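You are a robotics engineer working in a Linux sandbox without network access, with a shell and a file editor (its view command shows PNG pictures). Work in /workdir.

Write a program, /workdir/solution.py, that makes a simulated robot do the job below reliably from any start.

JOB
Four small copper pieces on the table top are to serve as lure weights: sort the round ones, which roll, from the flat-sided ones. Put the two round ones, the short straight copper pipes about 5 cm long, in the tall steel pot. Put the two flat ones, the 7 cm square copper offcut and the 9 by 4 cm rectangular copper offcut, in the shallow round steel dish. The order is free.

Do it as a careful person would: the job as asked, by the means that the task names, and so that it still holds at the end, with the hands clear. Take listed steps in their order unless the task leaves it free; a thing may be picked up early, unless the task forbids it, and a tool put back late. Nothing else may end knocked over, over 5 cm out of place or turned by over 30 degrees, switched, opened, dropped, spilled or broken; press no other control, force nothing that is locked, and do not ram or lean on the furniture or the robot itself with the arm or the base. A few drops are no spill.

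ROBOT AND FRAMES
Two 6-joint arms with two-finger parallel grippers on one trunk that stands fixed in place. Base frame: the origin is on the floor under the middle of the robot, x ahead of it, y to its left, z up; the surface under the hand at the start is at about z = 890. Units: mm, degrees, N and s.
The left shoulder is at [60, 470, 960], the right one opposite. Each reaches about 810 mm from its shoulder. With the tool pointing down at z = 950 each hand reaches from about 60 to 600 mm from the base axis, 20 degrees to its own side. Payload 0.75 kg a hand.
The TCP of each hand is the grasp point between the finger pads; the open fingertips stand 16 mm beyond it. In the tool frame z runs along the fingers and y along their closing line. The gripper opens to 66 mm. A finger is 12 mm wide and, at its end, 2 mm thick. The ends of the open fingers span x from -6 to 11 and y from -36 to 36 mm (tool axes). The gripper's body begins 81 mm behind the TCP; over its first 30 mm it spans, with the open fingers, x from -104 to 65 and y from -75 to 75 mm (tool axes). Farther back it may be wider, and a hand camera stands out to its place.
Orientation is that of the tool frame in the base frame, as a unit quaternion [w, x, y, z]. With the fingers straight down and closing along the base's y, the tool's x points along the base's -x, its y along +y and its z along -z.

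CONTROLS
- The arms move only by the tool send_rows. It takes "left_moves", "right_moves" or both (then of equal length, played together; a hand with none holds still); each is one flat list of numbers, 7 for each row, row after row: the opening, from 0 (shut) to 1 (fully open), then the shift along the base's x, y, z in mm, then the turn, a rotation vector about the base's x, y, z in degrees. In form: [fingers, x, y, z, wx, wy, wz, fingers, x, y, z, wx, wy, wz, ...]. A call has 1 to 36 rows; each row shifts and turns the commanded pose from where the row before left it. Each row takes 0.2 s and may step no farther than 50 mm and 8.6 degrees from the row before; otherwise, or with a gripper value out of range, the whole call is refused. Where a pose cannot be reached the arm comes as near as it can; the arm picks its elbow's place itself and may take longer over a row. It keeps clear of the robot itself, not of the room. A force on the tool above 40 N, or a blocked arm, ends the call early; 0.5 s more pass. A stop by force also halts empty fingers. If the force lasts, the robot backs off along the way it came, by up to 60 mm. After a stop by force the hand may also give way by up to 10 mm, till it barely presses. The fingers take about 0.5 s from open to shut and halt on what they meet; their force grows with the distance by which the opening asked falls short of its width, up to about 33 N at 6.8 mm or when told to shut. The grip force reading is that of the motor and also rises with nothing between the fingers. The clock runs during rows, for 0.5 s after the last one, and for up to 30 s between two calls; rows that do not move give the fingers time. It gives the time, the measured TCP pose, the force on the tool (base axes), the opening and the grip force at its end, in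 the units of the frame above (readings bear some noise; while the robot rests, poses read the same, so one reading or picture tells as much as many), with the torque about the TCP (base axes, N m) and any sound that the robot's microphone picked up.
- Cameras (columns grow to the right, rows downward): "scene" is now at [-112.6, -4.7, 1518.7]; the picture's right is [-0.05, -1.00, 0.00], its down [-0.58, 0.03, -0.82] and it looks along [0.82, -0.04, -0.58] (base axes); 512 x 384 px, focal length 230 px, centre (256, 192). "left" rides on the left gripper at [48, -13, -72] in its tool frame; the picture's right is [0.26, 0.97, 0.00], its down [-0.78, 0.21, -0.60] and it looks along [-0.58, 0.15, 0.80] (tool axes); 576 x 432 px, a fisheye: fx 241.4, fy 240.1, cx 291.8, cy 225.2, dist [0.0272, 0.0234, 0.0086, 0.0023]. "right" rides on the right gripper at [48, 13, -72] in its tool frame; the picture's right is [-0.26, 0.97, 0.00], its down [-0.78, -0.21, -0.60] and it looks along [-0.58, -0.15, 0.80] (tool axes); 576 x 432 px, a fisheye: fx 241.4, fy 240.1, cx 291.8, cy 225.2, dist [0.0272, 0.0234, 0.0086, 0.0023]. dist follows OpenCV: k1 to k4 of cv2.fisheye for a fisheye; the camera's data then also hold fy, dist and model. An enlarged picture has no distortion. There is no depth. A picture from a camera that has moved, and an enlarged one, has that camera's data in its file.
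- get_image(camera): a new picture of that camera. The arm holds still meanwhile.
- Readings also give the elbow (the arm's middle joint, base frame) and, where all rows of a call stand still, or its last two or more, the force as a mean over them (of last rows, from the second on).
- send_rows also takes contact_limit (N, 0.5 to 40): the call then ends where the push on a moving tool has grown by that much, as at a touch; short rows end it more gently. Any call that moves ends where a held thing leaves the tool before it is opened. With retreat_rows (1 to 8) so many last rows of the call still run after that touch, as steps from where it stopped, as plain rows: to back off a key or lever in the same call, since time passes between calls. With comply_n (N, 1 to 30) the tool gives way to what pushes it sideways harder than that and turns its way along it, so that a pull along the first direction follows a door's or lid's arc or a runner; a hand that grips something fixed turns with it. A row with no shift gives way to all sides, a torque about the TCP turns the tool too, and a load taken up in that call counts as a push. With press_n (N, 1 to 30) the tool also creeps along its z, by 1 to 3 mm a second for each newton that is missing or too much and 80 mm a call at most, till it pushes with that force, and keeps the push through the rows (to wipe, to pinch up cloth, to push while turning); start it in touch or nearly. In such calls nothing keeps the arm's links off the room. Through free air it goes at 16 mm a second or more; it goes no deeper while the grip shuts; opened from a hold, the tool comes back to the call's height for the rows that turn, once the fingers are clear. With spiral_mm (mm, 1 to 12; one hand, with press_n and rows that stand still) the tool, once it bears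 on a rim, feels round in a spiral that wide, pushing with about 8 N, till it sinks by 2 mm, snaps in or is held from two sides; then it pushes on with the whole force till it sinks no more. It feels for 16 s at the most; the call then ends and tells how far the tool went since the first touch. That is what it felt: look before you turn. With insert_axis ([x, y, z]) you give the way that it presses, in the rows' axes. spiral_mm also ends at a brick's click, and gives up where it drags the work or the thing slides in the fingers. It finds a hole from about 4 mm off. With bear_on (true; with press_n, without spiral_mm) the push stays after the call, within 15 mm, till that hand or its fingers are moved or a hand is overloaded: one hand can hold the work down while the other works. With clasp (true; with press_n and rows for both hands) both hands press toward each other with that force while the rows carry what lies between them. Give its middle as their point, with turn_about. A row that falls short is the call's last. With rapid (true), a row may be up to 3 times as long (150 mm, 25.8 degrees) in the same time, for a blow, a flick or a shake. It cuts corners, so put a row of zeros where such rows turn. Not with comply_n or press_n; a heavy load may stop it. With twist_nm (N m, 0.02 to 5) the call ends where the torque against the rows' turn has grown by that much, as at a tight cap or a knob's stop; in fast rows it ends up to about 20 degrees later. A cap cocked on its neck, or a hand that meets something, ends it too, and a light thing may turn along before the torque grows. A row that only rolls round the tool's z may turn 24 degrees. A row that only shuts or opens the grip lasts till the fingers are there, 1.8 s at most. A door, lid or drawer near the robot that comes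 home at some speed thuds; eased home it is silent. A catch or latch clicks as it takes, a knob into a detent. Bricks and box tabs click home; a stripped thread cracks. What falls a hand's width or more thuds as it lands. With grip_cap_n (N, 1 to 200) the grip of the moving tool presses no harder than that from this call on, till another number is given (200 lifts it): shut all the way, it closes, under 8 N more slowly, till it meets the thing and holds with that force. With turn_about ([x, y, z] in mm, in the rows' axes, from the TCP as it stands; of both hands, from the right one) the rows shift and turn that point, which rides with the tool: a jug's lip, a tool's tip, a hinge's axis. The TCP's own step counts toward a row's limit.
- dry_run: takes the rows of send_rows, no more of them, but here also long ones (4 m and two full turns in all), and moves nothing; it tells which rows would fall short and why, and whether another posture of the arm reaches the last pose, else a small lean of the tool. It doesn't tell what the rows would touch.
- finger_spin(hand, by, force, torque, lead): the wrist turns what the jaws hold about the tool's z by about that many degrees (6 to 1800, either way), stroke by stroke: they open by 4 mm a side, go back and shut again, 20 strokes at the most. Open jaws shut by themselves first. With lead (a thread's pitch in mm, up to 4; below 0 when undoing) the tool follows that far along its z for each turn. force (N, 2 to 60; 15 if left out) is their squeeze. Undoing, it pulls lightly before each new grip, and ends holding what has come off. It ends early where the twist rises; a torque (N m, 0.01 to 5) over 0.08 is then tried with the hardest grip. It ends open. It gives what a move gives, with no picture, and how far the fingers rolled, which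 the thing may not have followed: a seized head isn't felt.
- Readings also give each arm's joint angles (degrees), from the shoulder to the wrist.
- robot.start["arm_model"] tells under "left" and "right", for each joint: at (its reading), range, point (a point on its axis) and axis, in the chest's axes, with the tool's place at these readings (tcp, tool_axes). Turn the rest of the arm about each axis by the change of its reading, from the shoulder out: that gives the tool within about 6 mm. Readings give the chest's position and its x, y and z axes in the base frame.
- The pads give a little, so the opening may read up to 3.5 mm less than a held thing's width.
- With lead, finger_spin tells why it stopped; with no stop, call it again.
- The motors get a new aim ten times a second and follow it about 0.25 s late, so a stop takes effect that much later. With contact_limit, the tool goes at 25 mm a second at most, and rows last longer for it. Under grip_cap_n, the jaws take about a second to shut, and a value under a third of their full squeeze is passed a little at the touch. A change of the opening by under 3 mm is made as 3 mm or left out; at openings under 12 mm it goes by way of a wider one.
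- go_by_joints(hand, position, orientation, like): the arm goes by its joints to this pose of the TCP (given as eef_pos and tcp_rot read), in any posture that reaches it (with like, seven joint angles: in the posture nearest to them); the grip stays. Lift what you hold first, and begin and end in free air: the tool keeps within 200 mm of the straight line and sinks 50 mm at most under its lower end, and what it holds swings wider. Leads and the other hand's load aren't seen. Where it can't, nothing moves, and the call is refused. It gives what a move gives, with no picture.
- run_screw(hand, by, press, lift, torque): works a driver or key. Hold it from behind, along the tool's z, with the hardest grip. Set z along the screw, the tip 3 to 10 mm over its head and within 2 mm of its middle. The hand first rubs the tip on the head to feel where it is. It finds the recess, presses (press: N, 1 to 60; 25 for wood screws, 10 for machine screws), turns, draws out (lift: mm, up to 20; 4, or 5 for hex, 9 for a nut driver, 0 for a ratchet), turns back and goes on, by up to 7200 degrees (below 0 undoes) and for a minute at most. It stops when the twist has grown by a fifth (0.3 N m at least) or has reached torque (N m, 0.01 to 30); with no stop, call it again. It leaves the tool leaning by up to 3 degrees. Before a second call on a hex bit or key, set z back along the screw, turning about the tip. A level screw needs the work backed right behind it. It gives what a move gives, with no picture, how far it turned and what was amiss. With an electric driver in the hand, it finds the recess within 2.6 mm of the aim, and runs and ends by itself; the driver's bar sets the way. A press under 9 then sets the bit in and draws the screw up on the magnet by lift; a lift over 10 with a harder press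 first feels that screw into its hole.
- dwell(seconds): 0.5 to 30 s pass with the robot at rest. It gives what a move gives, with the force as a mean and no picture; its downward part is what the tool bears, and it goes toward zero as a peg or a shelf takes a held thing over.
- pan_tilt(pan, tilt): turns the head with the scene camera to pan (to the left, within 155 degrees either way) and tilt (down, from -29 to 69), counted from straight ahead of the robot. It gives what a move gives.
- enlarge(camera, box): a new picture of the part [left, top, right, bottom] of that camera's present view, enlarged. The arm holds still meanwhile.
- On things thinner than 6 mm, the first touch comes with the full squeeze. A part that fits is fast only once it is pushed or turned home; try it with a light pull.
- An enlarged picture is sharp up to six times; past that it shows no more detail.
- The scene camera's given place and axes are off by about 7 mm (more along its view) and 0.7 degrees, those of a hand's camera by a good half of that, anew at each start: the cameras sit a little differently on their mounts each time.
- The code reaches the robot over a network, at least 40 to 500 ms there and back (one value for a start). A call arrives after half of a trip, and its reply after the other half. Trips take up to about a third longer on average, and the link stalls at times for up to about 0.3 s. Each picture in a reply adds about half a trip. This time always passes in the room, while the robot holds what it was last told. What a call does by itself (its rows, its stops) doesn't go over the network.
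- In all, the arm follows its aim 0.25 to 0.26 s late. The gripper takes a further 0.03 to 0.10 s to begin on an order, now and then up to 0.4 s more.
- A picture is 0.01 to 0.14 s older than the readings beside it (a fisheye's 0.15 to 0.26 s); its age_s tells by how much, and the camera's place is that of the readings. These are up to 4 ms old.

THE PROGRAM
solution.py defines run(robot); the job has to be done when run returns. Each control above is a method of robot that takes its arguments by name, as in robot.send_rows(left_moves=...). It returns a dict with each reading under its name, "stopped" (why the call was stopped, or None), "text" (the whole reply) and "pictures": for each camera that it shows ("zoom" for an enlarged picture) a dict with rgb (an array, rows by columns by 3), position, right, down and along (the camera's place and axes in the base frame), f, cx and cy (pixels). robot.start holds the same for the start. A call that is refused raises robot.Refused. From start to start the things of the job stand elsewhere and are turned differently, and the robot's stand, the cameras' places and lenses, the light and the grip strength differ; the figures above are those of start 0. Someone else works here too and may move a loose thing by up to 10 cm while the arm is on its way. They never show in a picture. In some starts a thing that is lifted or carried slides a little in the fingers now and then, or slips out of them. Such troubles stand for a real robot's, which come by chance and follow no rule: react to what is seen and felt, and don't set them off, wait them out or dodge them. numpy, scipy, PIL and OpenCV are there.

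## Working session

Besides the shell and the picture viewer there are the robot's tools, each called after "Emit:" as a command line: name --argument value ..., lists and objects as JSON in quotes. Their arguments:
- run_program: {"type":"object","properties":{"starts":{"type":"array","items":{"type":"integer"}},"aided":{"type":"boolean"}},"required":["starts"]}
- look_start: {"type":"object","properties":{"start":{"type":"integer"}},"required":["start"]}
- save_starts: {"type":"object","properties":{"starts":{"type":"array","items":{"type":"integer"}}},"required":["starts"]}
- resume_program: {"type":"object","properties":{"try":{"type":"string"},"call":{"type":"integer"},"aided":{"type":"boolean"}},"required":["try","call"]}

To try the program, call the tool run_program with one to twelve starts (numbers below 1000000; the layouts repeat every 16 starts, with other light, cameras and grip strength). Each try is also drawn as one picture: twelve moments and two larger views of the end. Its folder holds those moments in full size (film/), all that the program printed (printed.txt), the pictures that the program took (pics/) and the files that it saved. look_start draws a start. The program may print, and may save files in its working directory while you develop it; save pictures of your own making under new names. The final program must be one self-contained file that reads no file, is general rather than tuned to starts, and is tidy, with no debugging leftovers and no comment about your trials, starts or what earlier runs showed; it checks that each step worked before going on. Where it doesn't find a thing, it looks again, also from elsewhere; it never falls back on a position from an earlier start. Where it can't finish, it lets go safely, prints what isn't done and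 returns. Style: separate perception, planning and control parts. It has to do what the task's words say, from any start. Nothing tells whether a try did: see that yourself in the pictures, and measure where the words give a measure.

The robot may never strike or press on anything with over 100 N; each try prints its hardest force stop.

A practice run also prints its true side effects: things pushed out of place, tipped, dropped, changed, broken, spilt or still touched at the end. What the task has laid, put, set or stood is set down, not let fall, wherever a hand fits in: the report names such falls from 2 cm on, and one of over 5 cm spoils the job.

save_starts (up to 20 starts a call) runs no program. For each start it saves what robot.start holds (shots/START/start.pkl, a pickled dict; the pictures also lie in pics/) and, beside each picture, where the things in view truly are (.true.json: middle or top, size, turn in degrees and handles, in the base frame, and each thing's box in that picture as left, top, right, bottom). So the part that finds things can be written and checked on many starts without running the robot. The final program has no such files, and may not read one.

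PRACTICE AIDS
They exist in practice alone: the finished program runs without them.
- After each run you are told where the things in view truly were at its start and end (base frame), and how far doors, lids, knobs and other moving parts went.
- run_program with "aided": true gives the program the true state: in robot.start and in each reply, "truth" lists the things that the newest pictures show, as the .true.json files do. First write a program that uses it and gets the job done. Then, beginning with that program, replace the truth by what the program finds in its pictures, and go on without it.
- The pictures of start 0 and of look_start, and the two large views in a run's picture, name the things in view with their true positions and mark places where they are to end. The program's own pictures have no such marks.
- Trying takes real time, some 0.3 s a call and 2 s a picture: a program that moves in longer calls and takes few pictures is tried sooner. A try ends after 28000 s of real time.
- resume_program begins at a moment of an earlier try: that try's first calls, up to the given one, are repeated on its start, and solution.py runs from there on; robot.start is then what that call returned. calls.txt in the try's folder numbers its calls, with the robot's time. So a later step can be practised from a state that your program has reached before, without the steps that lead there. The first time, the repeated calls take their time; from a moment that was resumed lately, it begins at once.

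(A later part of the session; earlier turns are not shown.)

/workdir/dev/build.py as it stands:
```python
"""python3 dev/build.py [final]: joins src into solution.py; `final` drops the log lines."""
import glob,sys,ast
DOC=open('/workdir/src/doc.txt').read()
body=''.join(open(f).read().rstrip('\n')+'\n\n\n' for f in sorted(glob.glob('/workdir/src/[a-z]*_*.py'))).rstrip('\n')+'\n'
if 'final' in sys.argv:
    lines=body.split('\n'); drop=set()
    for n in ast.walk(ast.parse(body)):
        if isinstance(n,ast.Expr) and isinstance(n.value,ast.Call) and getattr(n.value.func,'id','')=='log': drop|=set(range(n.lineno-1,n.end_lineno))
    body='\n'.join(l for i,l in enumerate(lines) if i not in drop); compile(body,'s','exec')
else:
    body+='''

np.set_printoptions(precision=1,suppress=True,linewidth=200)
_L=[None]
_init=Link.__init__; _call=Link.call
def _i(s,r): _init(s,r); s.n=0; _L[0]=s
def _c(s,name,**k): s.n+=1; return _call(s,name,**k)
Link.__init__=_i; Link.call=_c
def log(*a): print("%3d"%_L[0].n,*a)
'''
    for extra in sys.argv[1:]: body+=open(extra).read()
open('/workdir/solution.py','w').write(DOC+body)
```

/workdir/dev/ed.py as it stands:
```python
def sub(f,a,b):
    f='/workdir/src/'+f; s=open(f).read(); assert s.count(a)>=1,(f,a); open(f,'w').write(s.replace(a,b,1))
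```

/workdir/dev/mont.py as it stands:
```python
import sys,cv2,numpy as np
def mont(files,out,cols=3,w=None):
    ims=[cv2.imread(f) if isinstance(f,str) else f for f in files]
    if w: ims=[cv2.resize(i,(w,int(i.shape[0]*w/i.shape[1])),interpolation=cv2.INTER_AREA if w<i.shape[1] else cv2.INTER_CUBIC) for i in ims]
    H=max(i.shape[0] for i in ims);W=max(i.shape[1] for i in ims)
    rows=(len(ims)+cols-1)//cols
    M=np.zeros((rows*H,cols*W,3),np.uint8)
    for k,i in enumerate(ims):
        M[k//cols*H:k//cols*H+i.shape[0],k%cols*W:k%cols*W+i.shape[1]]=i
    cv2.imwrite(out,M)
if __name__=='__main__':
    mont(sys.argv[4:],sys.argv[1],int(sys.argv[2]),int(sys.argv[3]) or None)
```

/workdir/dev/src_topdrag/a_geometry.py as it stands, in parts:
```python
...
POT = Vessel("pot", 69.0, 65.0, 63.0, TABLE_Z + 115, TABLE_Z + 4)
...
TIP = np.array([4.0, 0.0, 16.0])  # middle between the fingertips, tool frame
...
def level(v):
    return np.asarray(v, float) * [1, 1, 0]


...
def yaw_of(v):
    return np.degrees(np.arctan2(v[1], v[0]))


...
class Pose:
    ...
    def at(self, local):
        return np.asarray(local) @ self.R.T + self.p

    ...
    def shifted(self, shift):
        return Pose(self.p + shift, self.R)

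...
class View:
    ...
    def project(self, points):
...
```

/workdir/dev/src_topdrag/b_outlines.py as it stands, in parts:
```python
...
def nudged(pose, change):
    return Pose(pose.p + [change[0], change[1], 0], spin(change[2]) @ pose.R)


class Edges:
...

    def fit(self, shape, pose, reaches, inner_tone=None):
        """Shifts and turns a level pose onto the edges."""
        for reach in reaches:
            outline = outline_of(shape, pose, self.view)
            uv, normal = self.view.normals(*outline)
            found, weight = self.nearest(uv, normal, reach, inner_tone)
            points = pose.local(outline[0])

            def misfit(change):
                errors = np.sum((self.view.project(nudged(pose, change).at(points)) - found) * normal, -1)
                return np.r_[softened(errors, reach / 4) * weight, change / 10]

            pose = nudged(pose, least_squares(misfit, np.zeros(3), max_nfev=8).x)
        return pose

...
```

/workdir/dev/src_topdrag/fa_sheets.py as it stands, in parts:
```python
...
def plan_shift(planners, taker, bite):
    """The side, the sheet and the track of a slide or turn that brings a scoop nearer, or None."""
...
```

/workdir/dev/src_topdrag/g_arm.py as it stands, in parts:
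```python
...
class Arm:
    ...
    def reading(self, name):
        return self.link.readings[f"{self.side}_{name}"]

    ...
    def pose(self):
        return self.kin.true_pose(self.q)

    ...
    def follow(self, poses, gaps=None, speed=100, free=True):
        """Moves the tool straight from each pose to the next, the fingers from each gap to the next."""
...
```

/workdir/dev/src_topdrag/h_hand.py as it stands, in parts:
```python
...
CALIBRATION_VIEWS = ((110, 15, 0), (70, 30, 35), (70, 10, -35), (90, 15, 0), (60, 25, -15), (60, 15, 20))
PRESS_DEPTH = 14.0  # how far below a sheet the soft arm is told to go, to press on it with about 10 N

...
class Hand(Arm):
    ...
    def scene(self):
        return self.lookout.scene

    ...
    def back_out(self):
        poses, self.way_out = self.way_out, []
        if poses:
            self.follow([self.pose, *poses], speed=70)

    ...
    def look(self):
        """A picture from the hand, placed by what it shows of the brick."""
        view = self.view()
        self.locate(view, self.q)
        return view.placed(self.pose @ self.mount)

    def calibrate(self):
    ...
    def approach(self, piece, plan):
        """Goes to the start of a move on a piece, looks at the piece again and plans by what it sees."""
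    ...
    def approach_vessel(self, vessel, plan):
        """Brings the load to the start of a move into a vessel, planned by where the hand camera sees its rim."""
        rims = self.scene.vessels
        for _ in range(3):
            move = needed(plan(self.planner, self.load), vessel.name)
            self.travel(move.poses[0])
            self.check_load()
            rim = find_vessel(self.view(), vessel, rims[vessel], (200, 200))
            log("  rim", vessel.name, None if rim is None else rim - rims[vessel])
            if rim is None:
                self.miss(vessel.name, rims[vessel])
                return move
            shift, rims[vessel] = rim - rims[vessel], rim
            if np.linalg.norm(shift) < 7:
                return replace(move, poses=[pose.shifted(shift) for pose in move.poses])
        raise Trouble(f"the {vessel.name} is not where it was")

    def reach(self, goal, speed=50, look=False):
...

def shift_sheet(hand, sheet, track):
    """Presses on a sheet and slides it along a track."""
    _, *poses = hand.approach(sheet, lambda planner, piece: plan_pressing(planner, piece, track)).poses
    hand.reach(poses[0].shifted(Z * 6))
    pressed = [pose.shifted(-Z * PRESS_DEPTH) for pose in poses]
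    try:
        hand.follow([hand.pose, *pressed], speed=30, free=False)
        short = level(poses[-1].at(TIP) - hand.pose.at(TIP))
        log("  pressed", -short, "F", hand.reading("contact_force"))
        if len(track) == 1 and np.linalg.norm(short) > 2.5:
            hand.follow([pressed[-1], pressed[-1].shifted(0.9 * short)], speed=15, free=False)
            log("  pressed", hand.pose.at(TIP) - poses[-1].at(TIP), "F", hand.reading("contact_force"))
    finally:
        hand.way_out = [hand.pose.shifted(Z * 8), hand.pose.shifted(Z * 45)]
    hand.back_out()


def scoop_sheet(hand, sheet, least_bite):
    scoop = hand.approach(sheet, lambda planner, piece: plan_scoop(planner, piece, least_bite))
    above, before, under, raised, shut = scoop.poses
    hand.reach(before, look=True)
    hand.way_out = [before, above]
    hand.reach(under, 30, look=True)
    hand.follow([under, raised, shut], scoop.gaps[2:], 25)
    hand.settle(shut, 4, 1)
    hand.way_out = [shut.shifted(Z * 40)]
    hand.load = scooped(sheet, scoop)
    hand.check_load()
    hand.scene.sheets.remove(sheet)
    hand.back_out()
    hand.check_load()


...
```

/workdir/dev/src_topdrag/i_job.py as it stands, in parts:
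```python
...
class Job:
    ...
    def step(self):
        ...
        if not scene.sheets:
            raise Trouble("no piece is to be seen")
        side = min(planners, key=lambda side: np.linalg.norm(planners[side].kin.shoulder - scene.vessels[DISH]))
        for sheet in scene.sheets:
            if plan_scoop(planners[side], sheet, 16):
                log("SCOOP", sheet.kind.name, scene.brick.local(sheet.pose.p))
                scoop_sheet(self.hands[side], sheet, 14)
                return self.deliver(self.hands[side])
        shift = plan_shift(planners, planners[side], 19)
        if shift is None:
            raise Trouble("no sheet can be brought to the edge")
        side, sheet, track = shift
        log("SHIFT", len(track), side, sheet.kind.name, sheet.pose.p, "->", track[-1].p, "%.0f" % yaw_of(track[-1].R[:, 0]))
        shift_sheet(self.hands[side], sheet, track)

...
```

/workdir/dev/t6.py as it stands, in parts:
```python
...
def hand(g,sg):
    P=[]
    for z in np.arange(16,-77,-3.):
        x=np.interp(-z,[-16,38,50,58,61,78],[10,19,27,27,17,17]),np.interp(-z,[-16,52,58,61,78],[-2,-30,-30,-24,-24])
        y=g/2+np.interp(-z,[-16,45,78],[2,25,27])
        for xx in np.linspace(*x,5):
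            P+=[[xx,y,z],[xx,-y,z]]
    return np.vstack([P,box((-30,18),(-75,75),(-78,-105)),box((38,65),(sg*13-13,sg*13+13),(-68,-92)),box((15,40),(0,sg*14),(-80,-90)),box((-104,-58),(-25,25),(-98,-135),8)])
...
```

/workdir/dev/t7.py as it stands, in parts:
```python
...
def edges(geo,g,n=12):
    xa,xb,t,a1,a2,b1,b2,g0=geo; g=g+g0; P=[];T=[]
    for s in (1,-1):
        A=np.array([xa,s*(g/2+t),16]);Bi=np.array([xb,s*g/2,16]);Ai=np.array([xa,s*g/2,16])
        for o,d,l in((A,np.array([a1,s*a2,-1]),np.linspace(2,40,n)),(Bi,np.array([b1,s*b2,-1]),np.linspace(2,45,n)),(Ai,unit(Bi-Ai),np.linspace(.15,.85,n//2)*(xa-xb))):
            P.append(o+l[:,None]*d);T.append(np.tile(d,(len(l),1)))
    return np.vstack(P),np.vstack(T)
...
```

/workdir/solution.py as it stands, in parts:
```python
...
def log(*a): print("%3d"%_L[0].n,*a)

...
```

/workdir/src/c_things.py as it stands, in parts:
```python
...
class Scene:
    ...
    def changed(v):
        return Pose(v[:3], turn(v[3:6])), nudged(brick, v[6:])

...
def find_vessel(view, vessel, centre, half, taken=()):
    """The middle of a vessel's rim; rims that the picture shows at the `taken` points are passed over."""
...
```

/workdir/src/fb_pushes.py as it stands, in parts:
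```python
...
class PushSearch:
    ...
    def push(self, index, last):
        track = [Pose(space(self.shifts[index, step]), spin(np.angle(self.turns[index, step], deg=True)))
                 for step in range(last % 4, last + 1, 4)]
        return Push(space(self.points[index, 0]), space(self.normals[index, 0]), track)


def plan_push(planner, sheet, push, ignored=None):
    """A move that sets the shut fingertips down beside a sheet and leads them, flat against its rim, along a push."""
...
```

View /workdir/dev/m0.png

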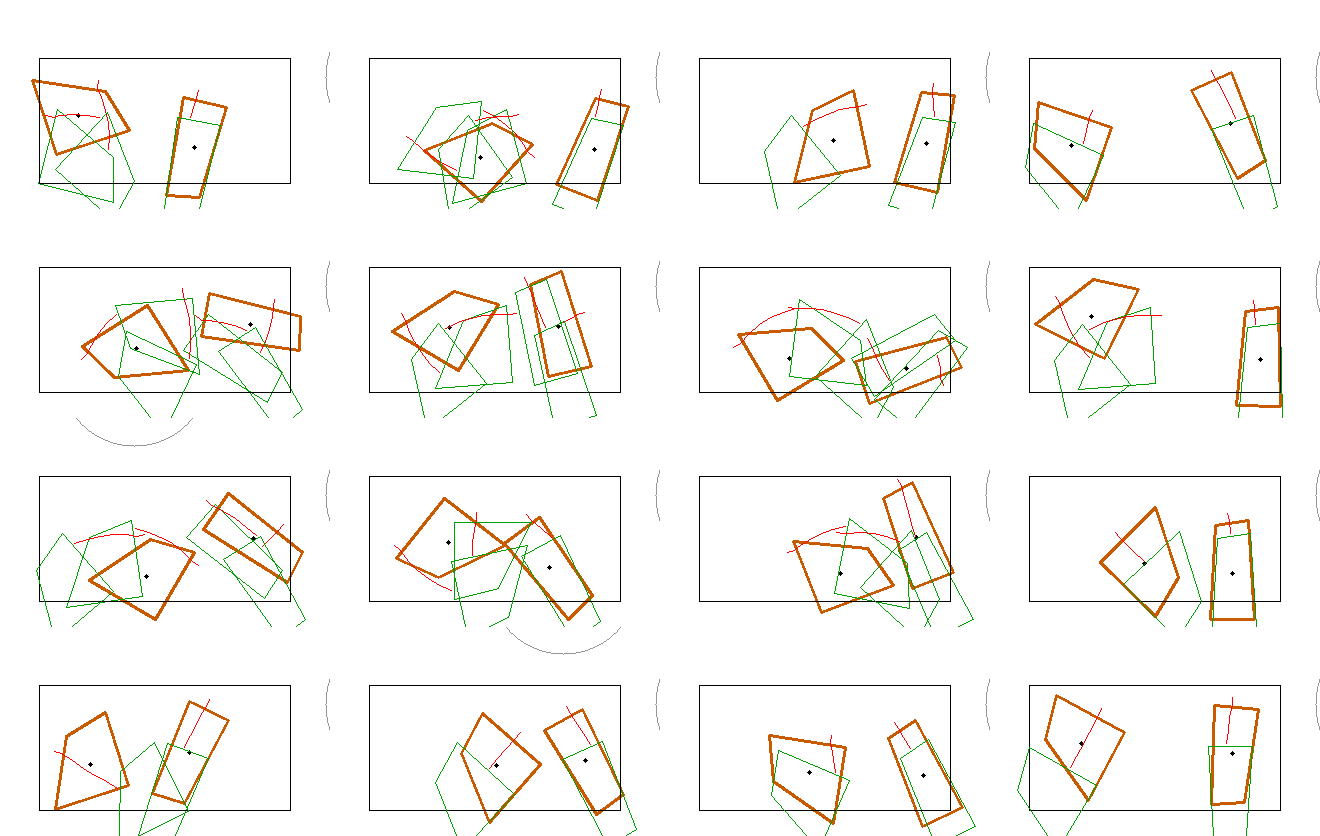

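```bash
cd /workdir && python3 - <<'EOF'
import sys; sys.path.insert(0,'/workdir/dev')
from ed import sub
s=open('src/h_hand.py').read()
a=s.index('def shift_sheet'); b=s.index('def scoop_sheet')
s=s[:a]+'''def push_sheet(hand, sheet, push):
    _, landing, *poses = hand.approach(sheet, lambda planner, piece: plan_push(planner, piece, push)).poses
    hand.reach(landing.shifted(Z * 6))
    pressed = [pose.shifted(-Z * PRESS_DEPTH) for pose in (landing, *poses)]
    try:
        hand.follow([hand.pose, pressed[0]], speed=30, free=False)
        log("  landed", hand.pose.at(TIP) - landing.at(TIP), "F", hand.reading("contact_force"))
        hand.follow(pressed, speed=30, free=False)
        short = level(poses[-1].at(TIP) - hand.pose.at(TIP))
        log("  pressed", -short, "F", hand.reading("contact_force"))
        if np.linalg.norm(short) > 2.5:
            hand.follow([pressed[-1], pressed[-1].shifted(0.9 * short)], speed=15, free=False)
            log("  pressed", hand.pose.at(TIP) - poses[-1].at(TIP), "F", hand.reading("contact_force"))
    finally:
        hand.way_out = [hand.pose.shifted(Z * 8), hand.pose.shifted(Z * 45)]
    hand.back_out()


'''+s[b:]
s=s.replace("PRESS_DEPTH = 14.0  # how far below a sheet the soft arm is told to go, to press on it with about 10 N","PRESS_DEPTH = 9.0  # how far below the brick's top the soft arm is told to go, to stay in touch with it")
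open('src/h_hand.py','w').write(s)
sub('i_job.py','plan_shift(planners, planners[side], 19)','plan_shift(planners, planners[side])')
sub('i_job.py','side, sheet, track = shift','side, sheet, push = shift')
sub('i_job.py','''log("SHIFT", len(track), side, sheet.kind.name, sheet.pose.p, "->", track[-1].p, "%.0f" % yaw_of(track[-1].R[:, 0]))''','''log("SHIFT", len(push.track), side, sheet.kind.name, sheet.pose.p, "->", (sheet.pose @ push.track[-1]).p, "%.0f" % yaw_of((sheet.pose @ push.track[-1]).R[:, 0]))''')
sub('i_job.py','shift_sheet(self.hands[side], sheet, track)','push_sheet(self.hands[side], sheet, push)')
EOF
grep -n "rim .* None" runs/01[23]_*/printed.txt; cd dev; python3 mont.py m1.png 3 0 $(for x in $(grep -H "rim .* None" ../runs/01[23]_*/printed.txt | sed -E 's/printed.txt: *([0-9]+).*/\1/'); do d=$(dirname $x); n=$(basename $x); ls $d/pics/$(printf %03d $n)_[lr]*.png; done | head -6)
```

```text
runs/013_start33/printed.txt:19: 27   rim pot None
runs/013_start33/printed.txt:27: 34   rim pot None
runs/013_start33/printed.txt:79:106   rim dish None
runs/013_start33/printed.txt:86:113   rim dish None
runs/013_start38/printed.txt:19: 25   rim pot None
runs/013_start38/printed.txt:27: 32   rim pot None
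runs/013_start38/printed.txt:43: 54   rim pot None
runs/013_start45/printed.txt:50: 64   rim pot None
runs/013_start45/printed.txt:58: 71   rim pot Nonels: cannot access '../runs/013_start33/pics/027_[lr]*.png': No such file or directory
ls: cannot access '../runs/013_start33/pics/106_[lr]*.png': No such file or directory
ls: cannot access '../runs/013_start33/pics/113_[lr]*.png': No such file or directory
ls: cannot access '../runs/013_start38/pics/025_[lr]*.png': No such file or directory
ls: cannot access '../runs/013_start38/pics/032_[lr]*.png': No such file or directory
ls: cannot access '../runs/013_start38/pics/054_[lr]*.png': No such file or directory
ls: cannot access '../runs/013_start45/pics/064_[lr]*.png': No such file or directory
ls: cannot access '../runs/013_start45/pics/071_[lr]*.png': No such file or directory
```

View /workdir/dev/m1.png

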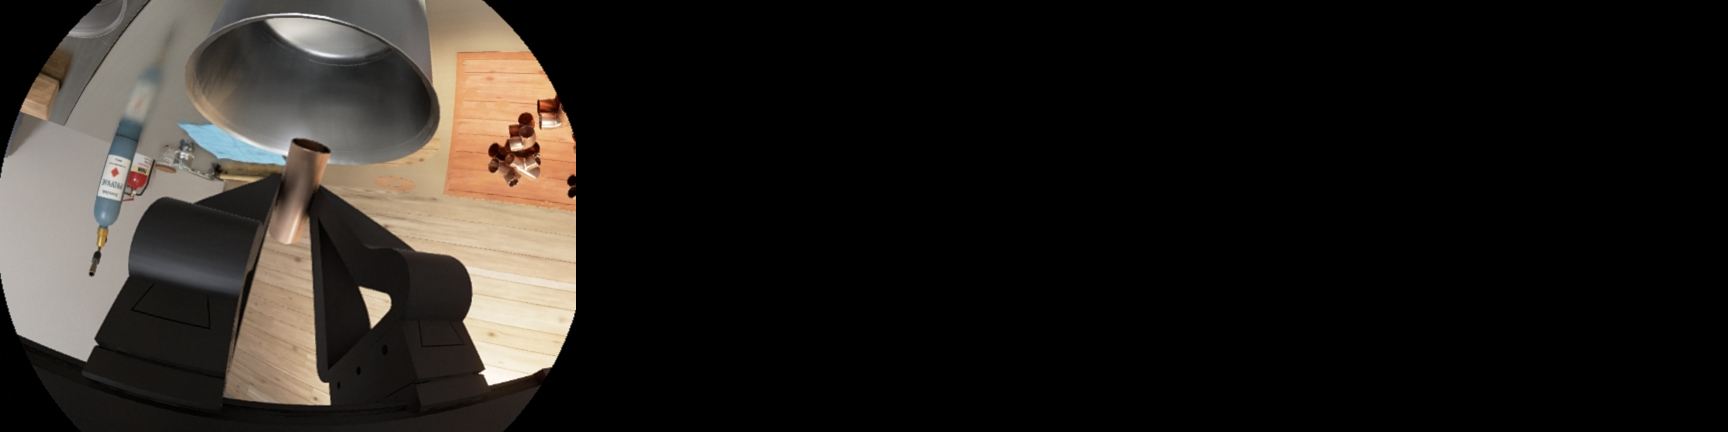

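```bash
cd /workdir && python3 - <<'EOF'
import sys; sys.path.insert(0,'/workdir/dev')
from ed import sub
sub('b_outlines.py','''    def fit(self, shape, pose, reaches, inner_tone=None):
        """Shifts and turns a level pose onto the edges."""''','''    def fit(self, shape, pose, reaches, inner_tone=None, changed=nudged):
        """Moves a pose onto the edges by three numbers that `changed` applies to it."""''')
sub('b_outlines.py','self.view.project(nudged(pose, change).at(points))','self.view.project(changed(pose, change).at(points))')
sub('b_outlines.py','pose = nudged(pose, least_squares','pose = changed(pose, least_squares')
sub('h_hand.py','''            rim = find_vessel(self.view(), vessel, rims[vessel], (200, 200))
''','''            view = self.view()
            log("", keep=(view, vessel.name, rims[vessel]))
            rim = find_vessel(view, vessel, rims[vessel], (200, 200))
''')
sub('h_hand.py','''    hand.back_out()
    hand.view()
''','''    hand.back_out()
    view = hand.view()
    log("", keep=(view, "after", hand.scene.vessels[POT]))
''')
s=open('dev/build.py').read()
s=s.replace('''def log(*a): print("%3d"%_L[0].n,*a)''','''def log(*a,keep=None):
    if keep is None: return print("%3d"%_L[0].n,*a)
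    import pickle
    v=keep[0]; pickle.dump((dict(v.__dict__,pose=(v.pose.p,v.pose.R),rgb=v.rgb.astype(np.uint8),blind=v.blind>.5),*keep[1:]),open("keep_%03d_%s.pkl"%(_L[0].n,keep[1]),"wb"))''')
open('dev/build.py','w').write(s)
EOF
python3 dev/build.py
```

```text
(no output)
```

Emit:
run_program --starts '[38,36,37,49]'

```text
start 38: the program ran to its end; ended at 395 s after 182 calls; force stops 0; side effects: offcut was dropped, not set down; copper offcut was let fall 15 cm into its place; picture: runs/017_start38/film.png
truly, at the start (base frame, mm): short copper pipe middle [300.0, 78.0, 930.0], turned -149.0 degrees; steel quench pot middle [505.0, 8.0, 948.0], turned 153.0 degrees; short copper pipe middle [284.0, -32.0, 930.0], turned -162.0 degrees; copper offcut middle [275.0, -37.0, 922.0], turned -72.0 degrees; dish top [349.0, -180.0, 904.0], turned -90.0 degrees; copper offcut middle [293.0, 71.0, 922.0], turned -149.0 degrees; steel parts dish middle [349.0, -180.0, 911.0], turned -90.0 degrees; firebrick middle [309.0, 40.0, 906.0], turned -90.0 degrees; first bend of the curved copper strip middle [553.0, 372.0, 890.0], turned to 0.0 degrees (shut 0.0, open 70.0); second bend of the curved copper strip middle [554.0, 327.0, 890.0], turned to 0.0 degrees (shut 0.0, open 70.0); third bend of the curved copper strip middle [558.0, 281.0, 890.0], turned to 0.0 degrees (shut 0.0, open 70.0)
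truly, at the end (base frame, mm): steel quench pot middle [505.0, 8.0, 948.0], turned 153.0 degrees; copper offcut middle [262.0, -362.0, 890.0], turned -155.0 degrees; dish top [349.0, -180.0, 904.0], turned -90.0 degrees; copper offcut middle [361.0, -170.0, 904.0], turned 132.0 degrees; wooden mallet middle [329.0, -400.0, 920.0], turned -86.0 degrees; steel parts dish middle [349.0, -180.0, 911.0], turned -90.0 degrees; first bend of the curved copper strip middle [553.0, 372.0, 890.0], turned to 0.0 degrees (shut 0.0, open 70.0); second bend of the curved copper strip middle [554.0, 327.0, 890.0], turned to 0.0 degrees (shut 0.0, open 70.0); third bend of the curved copper strip middle [558.0, 281.0, 890.0], turned to 0.0 degrees (shut 0.0, open 70.0); curved copper strip middle [564.0, 236.0, 890.0], turned -90.0 degrees; fourth bend of the curved copper strip middle [574.0, 192.0, 890.0], turned to 0.0 degrees (shut 0.0, open 70.0); firebrick middle [312.0, 34.0, 906.0], turned -91.0 degrees; red igniter button middle [653.0, -652.0, 1233.0], slid to -0.0 (shut 0.0, open 4.0); fifth bend of the curved copper strip middle [586.0, 148.0, 890.0], turned to 0.0 degrees (shut 0.0, open 70.0)
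truly, parts that move: first bend of the curved copper strip turns from 0 (shut) to 70 (open) degrees: 0 at the start, 0 to 0 on the way, 0 at the end; second bend of the curved copper strip turns from 0 (shut) to 70 (open) degrees: 0 at the start, 0 to 0 on the way, 0 at the end; third bend of the curved copper strip turns from 0 (shut) to 70 (open) degrees: 0 at the start, 0 to 0 on the way, 0 at the end; fourth bend of the curved copper strip turns from 0 (shut) to 70 (open) degrees: 0 at the start, 0 to 0 on the way, 0 at the end; fifth bend of the curved copper strip turns from 0 (shut) to 70 (open) degrees: 0 at the start, 0 to 0 on the way, 0 at the end; sixth bend of the curved copper strip turns from 0 (shut) to 70 (open) degrees: 0 at the start, 0 to 0 on the way, 0 at the end; red igniter button slides from 0 (shut) to 4 (open) mm: -0 at the start, -0 to -0 on the way, -0 at the end
.4]
125   fix [-0.8 -0.1  0.4] [ 0.3  0.2 -0.1]
125   sight 1.04 [0.6 0.3 0. ] -0.0
128   reach miss 1.4 [-1.1  0.8 -0.2] F [-6.2, 12.7, -2.3]
129   landed [ 0.5 -0.9 -0.6] F [6.9, -11.7, 18.2]
130   pressed [ 1.3 -2.9 -0. ] F [6.4, -13.8, 0.3]
131   pressed [ 0.   1.1 -1.2] F [9.0, -18.2, 3.4]
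133   at left [ 297.7  401.  1120.3] q [-17. -15.  91.   3. 107. -17.] F [12.4, -5.6, 8.9]
138   sheet square offcut 1.47 [265.8 100.8 923. ] -178
138 survey brick [303.   41.9 922. ] -89.4 pot [ 496.1   10.6 1005. ] dish [ 344.9 -178.4  932. ] []
138   series 2 cost 154
138 SHIFT 5 left square offcut [265.8 100.8 923. ] -> [263.7  73.9 923. ] 146
139   at left [298.1 140.  968.4] q [-53.  13.  87.   1.  82. -55.] F [-8.6, 12.5, -2.7]
140   fix [ 1.2 -0.2  0. ] [-0.1  0.1  0.1]
140   sight 1.38 [0.1 0.1 0. ] -0.0
146   reach miss 0.8 [-0.4  0.1 -0.7] F [-9.2, 13.1, -4.3]
147   landed [ 0.4 -0.4 -0.5] F [3.4, -4.0, 22.3]
148   pressed [ 5.1  4.7 -0. ] F [-9.6, 20.6, 8.9]
149   pressed [ 5.4  3.8 -0.6] F [-5.7, 19.5, 9.9]
151   at left [ 298.3  400.7 1122.9] q [-16. -16.  92.   0. 105. -15.] F [11.9, -4.1, 7.8]
156   sheet square offcut 1.47 [259.9  76.7 923. ] 149
156 survey brick [305.5  35.5 922. ] -90.2 pot [ 496.1   10.6 1005. ] dish [ 344.9 -178.5  932. ] []
156 SCOOP square offcut [-41.  -45.8   1. ]
157   at right [221.   61.8 979.2] q [ 93.  28.  86. -76.  62.  14.] F [0.1, -12.2, 1.6]
158   fix [-0.2  0.3  0.8] [ 0.  -0.1 -0.1]
158   sight 1.43 [ 0.  -0.6  0. ] -0.0
159   at right [218.4  58.5 993.3] q [ 94.  27.  87. -76.  63.  15.] F [-0.1, 21.1, -3.1]
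161   fix [-0.1 -0.1 -0.5] [-0.1  0.  -0.2]
162   reach miss 0.9 [-0.5 -0.4 -0.6] F [0.0, -17.2, 2.7]
164   fix [-0.5  0.6  0.1] [-0.1 -0.  -0. ]
164   reach miss 1.3 [-0.3  0.6 -1.1] F [-1.4, -16.5, 2.8]
165   load 0.0 24.8 21.7
166   load 0.0 24.4 21.7
167   at right [ 348.8 -182.5 1010.8] q [ 58. -13. 126. -50.  32. -25.] F [5.5, 13.9, 0.5]
167   load 0.0 24.6 21.7
168   rim dish [2.8 2.8 0. ]
169   stand [-1.2  0.1  1.9] F [0.5, 1.6, 6.0]
169   load 0.0 24.1 21.7
170   laid [-0.1 -1.  -0.9] F [-8.8, -8.7, -2.4]
172   at right [ 297.7 -399.1 1117.8] q [ 20. -18.  95.  -6. 104.  20.] F [3.0, -0.7, -8.5]
177 survey brick [305.5  35.5 922. ] -90.2 pot [ 496.1   10.6 1005. ] dish [ 344.9 -178.4  932. ] []
Trouble: no piece is to be seen
181 survey brick [305.5  35.5 922. ] -90.2 pot [ 496.2   10.6 1005. ] dish [ 344.9 -178.4  932. ] []
Trouble: no piece is to be seen
left: 0 ['rectangular offcut'] troubles 4

start 36: the program ran to its end; ended at 363 s after 172 calls; force stops 0; side effects: offcut on the floor; offcut was dropped, not set down; copper offcut was let fall 98 cm into its place; picture: runs/017_start36/film.png
truly, at the start (base frame, mm): short copper pipe middle [307.0, 122.0, 930.0], turned 32.0 degrees; steel quench pot middle [608.0, 151.0, 948.0], turned 82.0 degrees; short copper pipe middle [355.0, 21.0, 930.0], turned 169.0 degrees; copper offcut middle [345.0, 21.0, 922.0], turned -101.0 degrees; dish top [380.0, -118.0, 904.0], turned -90.0 degrees; copper offcut middle [314.0, 129.0, 922.0], turned 32.0 degrees; wooden mallet middle [360.0, -338.0, 920.0], turned -86.0 degrees; firebrick middle [340.0, 102.0, 906.0], turned -90.0 degrees; torch gas valve middle [679.0, -525.0, 1181.0], turned to 0.0 degrees (shut 0.0, open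 180.0); propane torch middle [655.0, -457.0, 1071.0], turned -160.0 degrees; steel parts dish middle [380.0, -118.0, 911.0], turned -90.0 degrees; sixth bend of the curved copper strip middle [600.0, 305.0, 890.0], turned to 0.0 degrees (shut 0.0, open 70.0); fifth bend of the curved copper strip middle [586.0, 348.0, 890.0], turned to 0.0 degrees (shut 0.0, open 70.0)
truly, at the end (base frame, mm): steel quench pot middle [608.0, 151.0, 948.0], turned 82.0 degrees; copper offcut middle [392.0, -111.0, 904.0], turned -148.0 degrees; dish top [380.0, -118.0, 904.0], turned -90.0 degrees; copper offcut middle [184.0, -300.0, 0.0], turned 130.0 degrees; wooden mallet middle [360.0, -338.0, 920.0], turned -86.0 degrees; curved copper strip middle [564.0, 436.0, 890.0], turned -90.0 degrees; third bend of the curved copper strip middle [558.0, 481.0, 890.0], turned to 0.0 degrees (shut 0.0, open 70.0); fourth bend of the curved copper strip middle [574.0, 392.0, 890.0], turned to 0.0 degrees (shut 0.0, open 70.0); second bend of the curved copper strip middle [554.0, 527.0, 890.0], turned to 0.0 degrees (shut 0.0, open 70.0); steel parts dish middle [380.0, -118.0, 911.0], turned -90.0 degrees; fifth bend of the curved copper strip middle [586.0, 348.0, 890.0], turned to 0.0 degrees (shut 0.0, open 70.0); propane torch middle [655.0, -457.0, 1071.0], turned -160.0 degrees; first bend of the curved copper strip middle [553.0, 572.0, 890.0], turned to 0.0 degrees (shut 0.0, open 70.0); firebrick middle [341.0, 101.0, 906.0], turned -90.0 degrees; torch gas valve middle [679.0, -525.0, 1181.0], turned to 0.0 degrees (shut 0.0, open 180.0); sixth bend of the curved copper strip middle [600.0, 305.0, 890.0], turned to 0.0 degrees (shut 0.0, open 70.0)
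truly, parts that move: torch gas valve turns from 0 (shut) to 180 (open) degrees: 0 at the start, 0 to 0 on the way, 0 at the end; sixth bend of the curved copper strip turns from 0 (shut) to 70 (open) degrees: 0 at the start, 0 to 0 on the way, 0 at the end; fifth bend of the curved copper strip turns from 0 (shut) to 70 (open) degrees: 0 at the start, 0 to 0 on the way, 0 at the end; third bend of the curved copper strip turns from 0 (shut) to 70 (open) degrees: 0 at the start, 0 to 0 on the way, 0 at the end; fourth bend of the curved copper strip turns from 0 (shut) to 70 (open) degrees: 0 at the start, 0 to 0 on the way, 0 at the end; second bend of the curved copper strip turns from 0 (shut) to 70 (open) degrees: 0 at the start, 0 to 0 on the way, 0 at the end; first bend of the curved copper strip turns from 0 (shut) to 70 (open) degrees: 0 at the start, 0 to 0 on the way, 0 at the end; twelfth bend of the large copper sheet turns from 0 (shut) to 45 (open) degrees: -0 at the start, -0 to -0 on the way, -0 at the end
7 [307.5 118.2 923. ] 31
121 survey brick [329.5  95.1 922. ] -90.3 pot [ 597.6  142.2 1005. ] dish [ 368.6 -125.7  932. ] []
121   series 2 cost 164
121 SHIFT 4 left square offcut [307.5 118.2 923. ] -> [321.9  95.5 923. ] 6
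122   at left [296.2 167.4 968.8] q [-50.   7.  96.   1.  78. -96.] F [2.6, -1.7, 7.4]
123   fix [-0.1  0.5  0.1] [ 0.   0.4 -0. ]
123   sight 1.44 [0.7 0.2 0. ] -0.0
126   reach miss 0.7 [ 0.1  0.1 -0.7] F [0.8, -1.3, 6.7]
127   landed [ 1.7  1.6 -0.3] F [2.5, -1.6, 26.5]
128   pressed [-1.2  1.6  0. ] F [-14.3, 14.0, 10.7]
130   at left [ 299.5  400.8 1121.1] q [-13. -16.  93.  -1. 105. -14.] F [13.8, -4.4, 7.8]
135   sheet square offcut 1.48 [324.4  98.5 923. ] 4
135 survey brick [330.6  93.9 922. ] -90.5 pot [ 597.5  142.2 1005. ] dish [ 368.7 -125.7  932. ] []
135   series 1 cost 91
135 SHIFT 4 left square offcut [324.4  98.5 923. ] -> [288.2 104.  923. ] -21
136   at left [360.8  78.5 964.7] q [-51.  31.  61.  -1.  90.  35.] F [-11.1, 14.7, -2.1]
137   fix [1.1 0.2 0. ] [0.1 0.6 0.1]
137   sight 1.36 [0.3 0.  0. ] 0.0
141   reach miss 1.2 [-0.8 -0.9  0.3] F [-11.3, 13.8, -0.7]
142   landed [ 1.3  0.3 -0.1] F [6.8, -10.3, 22.2]
143   pressed [ 5.2  0.6 -0. ] F [15.5, -17.2, 5.9]
144   pressed [ 1.6  0.1 -0.7] F [13.1, -13.2, 5.2]
146   at left [ 297.5  400.8 1124.5] q [-16. -16.  92.   2. 105. -16.] F [12.5, -5.0, 10.2]
151   sheet square offcut 1.48 [292.7 109.  923. ] -30
151 survey brick [330.5  93.9 922. ] -90.5 pot [ 597.5  142.1 1005. ] dish [ 368.7 -125.7  932. ] []
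151 SCOOP square offcut [-14.7 -38.    1. ]
152   at right [248.5 105.1 977.4] q [ 90.  42.  61. -68.  69.   4.] F [0.4, -20.4, -0.5]
153   fix [-0.3  0.8  1. ] [-0.1 -0.2 -0. ]
153   sight 1.45 [-0.2 -0.6  0. ] 0.0
154   at right [246.4 102.  996.5] q [ 90.  41.  61. -69.  71.   5.] F [0.9, 10.8, -4.6]
156   fix [-0.4  0.4 -0.6] [-0.1  0.1 -0.1]
157   reach miss 1.2 [-1.2 -0.  -0. ] F [0.7, -20.7, 0.9]
159   fix [ 0.4  0.1 -0. ] [-0.1 -0.  -0.1]
159   reach miss 1.4 [ 0.4  0.5 -1.2] F [-2.2, -19.7, 1.6]
160   load 0.0 23.0 25.1
Trouble: the square offcut is not in the hand
162   at right [ 296.  -400.6 1131.2] q [ 19. -16.  90.  -4. 106.  20.] F [10.7, 4.1, 6.5]
167 survey brick [330.5  93.9 922. ] -90.5 pot [ 597.6  142.2 1005. ] dish [ 368.7 -125.7  932. ] []
Trouble: no piece is to be seen
171 survey brick [330.5  93.9 922. ] -90.5 pot [ 597.5  142.2 1005. ] dish [ 368.7 -125.7  932. ] []
Trouble: no piece is to be seen
left: 0 ['square offcut'] troubles 4

start 37: the program ran to its end; ended at 383 s after 194 calls; force stops 0; side effects: none; picture: runs/017_start37/film.png
truly, at the start (base frame, mm): short copper pipe middle [340.0, 95.0, 930.0], turned -121.0 degrees; steel quench pot middle [514.0, 76.0, 948.0], turned -87.0 degrees; short copper pipe middle [327.0, -8.0, 930.0], turned -76.0 degrees; copper offcut middle [332.0, -17.0, 922.0], turned 14.0 degrees; dish top [366.0, -180.0, 904.0], turned -90.0 degrees; copper offcut middle [337.0, 85.0, 922.0], turned -121.0 degrees; steel parts dish middle [366.0, -180.0, 911.0], turned -90.0 degrees; firebrick middle [326.0, 40.0, 906.0], turned -90.0 degrees; first bend of the curved copper strip middle [603.0, 372.0, 890.0], turned to 0.0 degrees (shut 0.0, open 70.0); second bend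 of the curved copper strip middle [604.0, 327.0, 890.0], turned to 0.0 degrees (shut 0.0, open 70.0)
truly, at the end (base frame, mm): steel quench pot middle [514.0, 76.0, 948.0], turned -87.0 degrees; copper offcut middle [378.0, -178.0, 904.0], turned 16.0 degrees; dish top [366.0, -180.0, 904.0], turned -90.0 degrees; copper offcut middle [377.0, -179.0, 905.0], turned -20.0 degrees; wooden mallet middle [346.0, -400.0, 920.0], turned -86.0 degrees; steel parts dish middle [366.0, -180.0, 911.0], turned -90.0 degrees; first bend of the curved copper strip middle [603.0, 372.0, 890.0], turned to 0.0 degrees (shut 0.0, open 70.0); second bend of the curved copper strip middle [604.0, 327.0, 890.0], turned to 0.0 degrees (shut 0.0, open 70.0); third bend of the curved copper strip middle [608.0, 281.0, 890.0], turned to 0.0 degrees (shut 0.0, open 70.0); firebrick middle [326.0, 40.0, 906.0], turned -90.0 degrees; curved copper strip middle [614.0, 235.0, 890.0], turned -90.0 degrees
truly, parts that move: first bend of the curved copper strip turns from 0 (shut) to 70 (open) degrees: 0 at the start, 0 to 0 on the way, 0 at the end; second bend of the curved copper strip turns from 0 (shut) to 70 (open) degrees: 0 at the start, 0 to 0 on the way, 0 at the end; third bend of the curved copper strip turns from 0 (shut) to 70 (open) degrees: 0 at the start, 0 to 0 on the way, 0 at the end; fourth bend of the curved copper strip turns from 0 (shut) to 70 (open) degrees: 0 at the start, 0 to 0 on the way, 0 at the end; fifth bend of the curved copper strip turns from 0 (shut) to 70 (open) degrees: 0 at the start, 0 to 0 on the way, 0 at the end; sixth bend of the curved copper strip turns from 0 (shut) to 70 (open) degrees: 0 at the start, 0 to 0 on the way, 0 at the end
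7, 6.9]
142   sheet square offcut 1.48 [315.4  64.9 923. ] -88
142 survey brick [331.5  45.3 922. ] -89.7 pot [ 515.8   81.3 1005. ] dish [ 372.8 -174.6  932. ] []
142   series 1 cost 138
142 SHIFT 5 left square offcut [315.4  64.9 923. ] -> [288.6  97.7 923. ] -62
143   at left [349.8  29.7 962.5] q [-57.  40.  44.  -1. 100. 119.] F [-11.5, 17.9, -3.4]
144   fix [-0.2 -0.4  0.6] [-0.1 -0.2  0. ]
144   not sighted 0.72
150   reach miss 4.5 [ 0.7 -0.6  4.4] F [-1.5, 3.3, -7.2]
151   landed [-0.8  0.3 -2.1] F [13.1, -19.3, 6.8]
152   pressed [ 0.6 -0.8 -0. ] F [10.5, -16.3, 3.8]
154   at left [ 295.2  399.3 1120.3] q [-18. -16.  93.   1. 108. -19.] F [10.2, -4.1, 5.3]
159   sheet square offcut 1.47 [302.2 104.3 923. ] -56
159 survey brick [331.4  45.3 922. ] -89.7 pot [ 515.8   81.3 1005. ] dish [ 372.7 -174.6  932. ] []
159   series 1 cost 65
159 SHIFT 2 left square offcut [302.2 104.3 923. ] -> [287. 118. 923.] -52
160   at left [332.3  77.4 965.9] q [-55.  26.  67.  -1.  89.  90.] F [-11.6, 15.6, -5.8]
161   fix [0.2 0.7 0. ] [-0.1 -0.1  0.2]
161   sight 1.09 [0.1 0.  0. ] 0.0
164   reach miss 0.7 [-0.5 -0.3 -0.3] F [-9.6, 14.5, -2.7]
165   landed [ 0.2 -1.1 -2. ] F [2.9, -5.4, 16.4]
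166   pressed [ 1.8 -2.5 -0. ] F [11.3, -14.4, 3.5]
167   pressed [-2.6  1.6 -1.3] F [8.9, -15.3, 3.9]
169   at left [ 295.5  400.  1118.8] q [-18. -17.  93.   1. 107. -19.] F [10.3, -5.7, 7.2]
174   sheet square offcut 1.46 [287.4 122.9 923. ] -50
174 survey brick [331.3  45.4 922. ] -89.6 pot [ 515.8   81.2 1005. ] dish [ 372.7 -174.6  932. ] []
174 SCOOP square offcut [-77.7 -43.4   1. ]
175   at right [247.9 125.1 971.6] q [ 90.  44.  59. -64.  73.   2.] F [-0.2, -23.5, -0.2]
176   fix [-1.2 -0.4 -0.2] [-0.2  0.2 -0.1]
176   sight 1.45 [-0.1 -0.5  0. ] -0.0
177   at right [245.  124.5 998.6] q [ 90.  42.  57. -64.  74.   2.] F [0.1, 21.6, -0.7]
179   fix [ 0.3 -0.1  0.6] [-0.1 -0.  -0.2]
180   reach miss 1.4 [ 0.2 -1.1 -0.9] F [-0.1, -22.7, 0.5]
182   fix [ 0.  -0.1 -0.5] [ 0.   0.1 -0.1]
184   reach miss 1.3 [ 1.1 -0.5 -0.6] F [-0.1, -24.0, -0.1]
185   load 0.0 31.1 25.1
186   load 0.0 31.2 25.1
187   at right [ 371.5 -156.9 1006.7] q [ 57.  -8. 121. -46.  35. -24.] F [5.6, 12.5, 0.0]
187   load 0.0 30.8 25.1
188   rim dish [-0.7 -0.5  0. ]
189   stand [-0.4 -0.6  0.4] F [0.6, 0.2, 7.2]
189   load 0.0 31.1 25.1
190   laid [-0.4 -0.9 -1.6] F [-8.6, -8.8, -3.1]
192   at right [ 297.2 -399.6 1119.5] q [ 16. -20.  96.   0. 105.  16.] F [0.9, 0.9, -7.1]
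left: 0 [] troubles 3

start 49: the program ran to its end; ended at 411 s after 188 calls; force stops 0; side effects: none; picture: runs/017_start49/film.png
truly, at the start (base frame, mm): short copper pipe middle [356.0, 114.0, 930.0], turned -132.0 degrees; steel quench pot middle [581.0, 5.0, 948.0], turned -93.0 degrees; short copper pipe middle [354.0, 9.0, 930.0], turned -111.0 degrees; copper offcut middle [352.0, -1.0, 922.0], turned -21.0 degrees; dish top [415.0, -130.0, 904.0], turned -90.0 degrees; copper offcut middle [351.0, 105.0, 922.0], turned -132.0 degrees; wooden mallet middle [395.0, -350.0, 920.0], turned -86.0 degrees; firebrick middle [375.0, 90.0, 906.0], turned -90.0 degrees; fourth bend of the curved copper strip middle [574.0, 242.0, 890.0], turned to 0.0 degrees (shut 0.0, open 70.0); curved copper strip middle [564.0, 286.0, 890.0], turned -90.0 degrees; fifth bend of the curved copper strip middle [586.0, 198.0, 890.0], turned to 0.0 degrees (shut 0.0, open 70.0); propane torch middle [655.0, -607.0, 1071.0], turned -160.0 degrees; third bend of the curved copper strip middle [558.0, 331.0, 890.0], turned to 0.0 degrees (shut 0.0, open 70.0); sixth bend of the curved copper strip middle [600.0, 155.0, 890.0], turned to 0.0 degrees (shut 0.0, open 70.0); torch gas valve middle [679.0, -675.0, 1181.0], turned to 0.0 degrees (shut 0.0, open 180.0); steel parts dish middle [415.0, -130.0, 911.0], turned -90.0 degrees
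truly, at the end (base frame, mm): steel quench pot middle [581.0, 5.0, 948.0], turned -93.0 degrees; copper offcut middle [428.0, -123.0, 904.0], turned 7.0 degrees; dish top [415.0, -130.0, 904.0], turned -90.0 degrees; copper offcut middle [422.0, -119.0, 905.0], turned -26.0 degrees; wooden mallet middle [395.0, -350.0, 920.0], turned -86.0 degrees; second bend of the curved copper strip middle [554.0, 377.0, 890.0], turned to 0.0 degrees (shut 0.0, open 70.0); first bend of the curved copper strip middle [553.0, 422.0, 890.0], turned to 0.0 degrees (shut 0.0, open 70.0); third bend of the curved copper strip middle [558.0, 331.0, 890.0], turned to 0.0 degrees (shut 0.0, open 70.0); curved copper strip middle [564.0, 286.0, 890.0], turned -90.0 degrees; steel parts dish middle [415.0, -130.0, 911.0], turned -90.0 degrees; firebrick middle [375.0, 90.0, 906.0], turned -90.0 degrees; fourth bend of the curved copper strip middle [574.0, 242.0, 890.0], turned to 0.0 degrees (shut 0.0, open 70.0); fifth bend of the curved copper strip middle [586.0, 198.0, 890.0], turned to 0.0 degrees (shut 0.0, open 70.0)
truly, parts that move: fourth bend of the curved copper strip turns from 0 (shut) to 70 (open) degrees: 0 at the start, 0 to 0 on the way, 0 at the end; fifth bend of the curved copper strip turns from 0 (shut) to 70 (open) degrees: 0 at the start, 0 to 0 on the way, 0 at the end; third bend of the curved copper strip turns from 0 (shut) to 70 (open) degrees: 0 at the start, 0 to 0 on the way, 0 at the end; sixth bend of the curved copper strip turns from 0 (shut) to 70 (open) degrees: 0 at the start, 0 to 0 on the way, 0 at the end; torch gas valve turns from 0 (shut) to 180 (open) degrees: 0 at the start, 0 to 0 on the way, 0 at the end; first bend of the curved copper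 strip turns from 0 (shut) to 70 (open) degrees: 0 at the start, 0 to 0 on the way, 0 at the end; second bend of the curved copper strip turns from 0 (shut) to 70 (open) degrees: 0 at the start, 0 to 0 on the way, 0 at the end
29 survey brick [378.7 100.5 922. ] -89.6 pot [ 583.8   16.8 1005. ] dish [ 419.9 -119.1  932. ] []
129   series 2 cost 147
129 SHIFT 3 left square offcut [353.3 143.4 923. ] -> [344.9 118.9 923. ] -76
130   at left [353.9 182.3 967.1] q [-46.  14.  86.   2.  82. -21.] F [-10.3, 12.3, -3.6]
131   fix [-0.4 -0.6 -0.8] [ 0.2 -0.1 -0. ]
131   sight 1.42 [ 0.8 -0.4  0. ] -0.0
137   reach miss 2.7 [-0.9 -1.4  2.2] F [10.5, -11.4, -0.7]
138   landed [-1.5 -0.3 -1.9] F [3.4, -6.1, 21.5]
139   pressed [ 4.6  6.1 -0. ] F [-7.7, 16.8, 5.7]
140   pressed [ 0.9 -0.4 -1.8] F [-5.3, 14.6, 6.6]
142   at left [ 297.   398.5 1121.4] q [-19. -17.  93.   1. 106. -18.] F [10.2, -5.1, 7.2]
147   sheet square offcut 1.47 [347.2 118.4 923. ] -68
147 survey brick [378.7 100.3 922. ] -89.6 pot [ 583.7   16.8 1005. ] dish [ 419.9 -119.   932. ] []
147   series 1 cost 72
147 SHIFT 3 left square offcut [347.2 118.4 923. ] -> [334.9 131.9 923. ] -52
148   at left [390.5  99.2 964. ] q [-50.  33.  58.   3.  93. -72.] F [-13.3, 18.1, -4.4]
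149   fix [-0.4  0.6  0.4] [-0.1  0.1 -0. ]
149   sight 1.23 [0.7 0.1 0. ] -0.0
153   reach miss 0.9 [-0.   0.2 -0.9] F [-14.3, 15.4, -2.1]
154   landed [ 0.   0.1 -1.6] F [8.3, -9.4, 19.9]
155   pressed [ 2.4 -2.1 -0. ] F [13.5, -16.1, 4.1]
156   pressed [ 0.3  0.4 -1.5] F [13.9, -15.6, 5.7]
158   at left [ 299.2  398.8 1122.6] q [-18. -16.  92.  -0. 106. -18.] F [10.2, -4.5, 4.8]
163   sheet square offcut 1.47 [337.7 130.6 923. ] -45
163 survey brick [378.7 100.3 922. ] -89.6 pot [ 583.7   16.8 1005. ] dish [ 419.9 -119.   932. ] []
163 SCOOP square offcut [-30.6 -40.8   1. ]
164   at right [296.7 132.6 976.6] q [ 86.  46.  54. -67.  67.  -1.] F [-0.3, -15.7, 0.8]
165   fix [-0.3 -0.2 -0.3] [0.  0.1 0.2]
165   sight 1.46 [ 0.  -0.5  0. ] 0.0
166   at right [294.8 130.1 992. ] q [ 87.  45.  53. -68.  69.  -1.] F [1.6, 0.4, -7.1]
168   fix [ 0.6 -0.3  0.7] [ 0.  -0.  -0.1]
172   reach miss 2.2 [ 0.6 -1.4 -1.6] F [0.3, 8.7, -6.3]
174   fix [ 0.1  0.  -0.8] [-0.1  0.  -0. ]
178   reach miss 1.6 [-0.2  0.4 -1.5] F [2.4, 22.4, -2.4]
179   load 0.0 29.5 26.1
180   load 0.0 29.9 26.1
181   at right [ 415.7 -100.1 1009. ] q [ 57.   4. 106. -46.  34. -28.] F [7.3, 14.5, -0.6]
181   load 0.0 29.9 26.1
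182   rim dish [2.2 3.1 0. ]
183   stand [ 1.  -3.7  1.1] F [0.4, 1.2, 7.6]
183   load 0.0 30.2 26.1
184   laid [-0.5 -0.7 -2.1] F [-9.9, -12.2, -2.9]
186   at right [ 296.2 -399.  1122.4] q [ 18. -20.  96.  -4. 104.  17.] F [8.8, 3.4, 3.9]
left: 0 [] troubles 1
```

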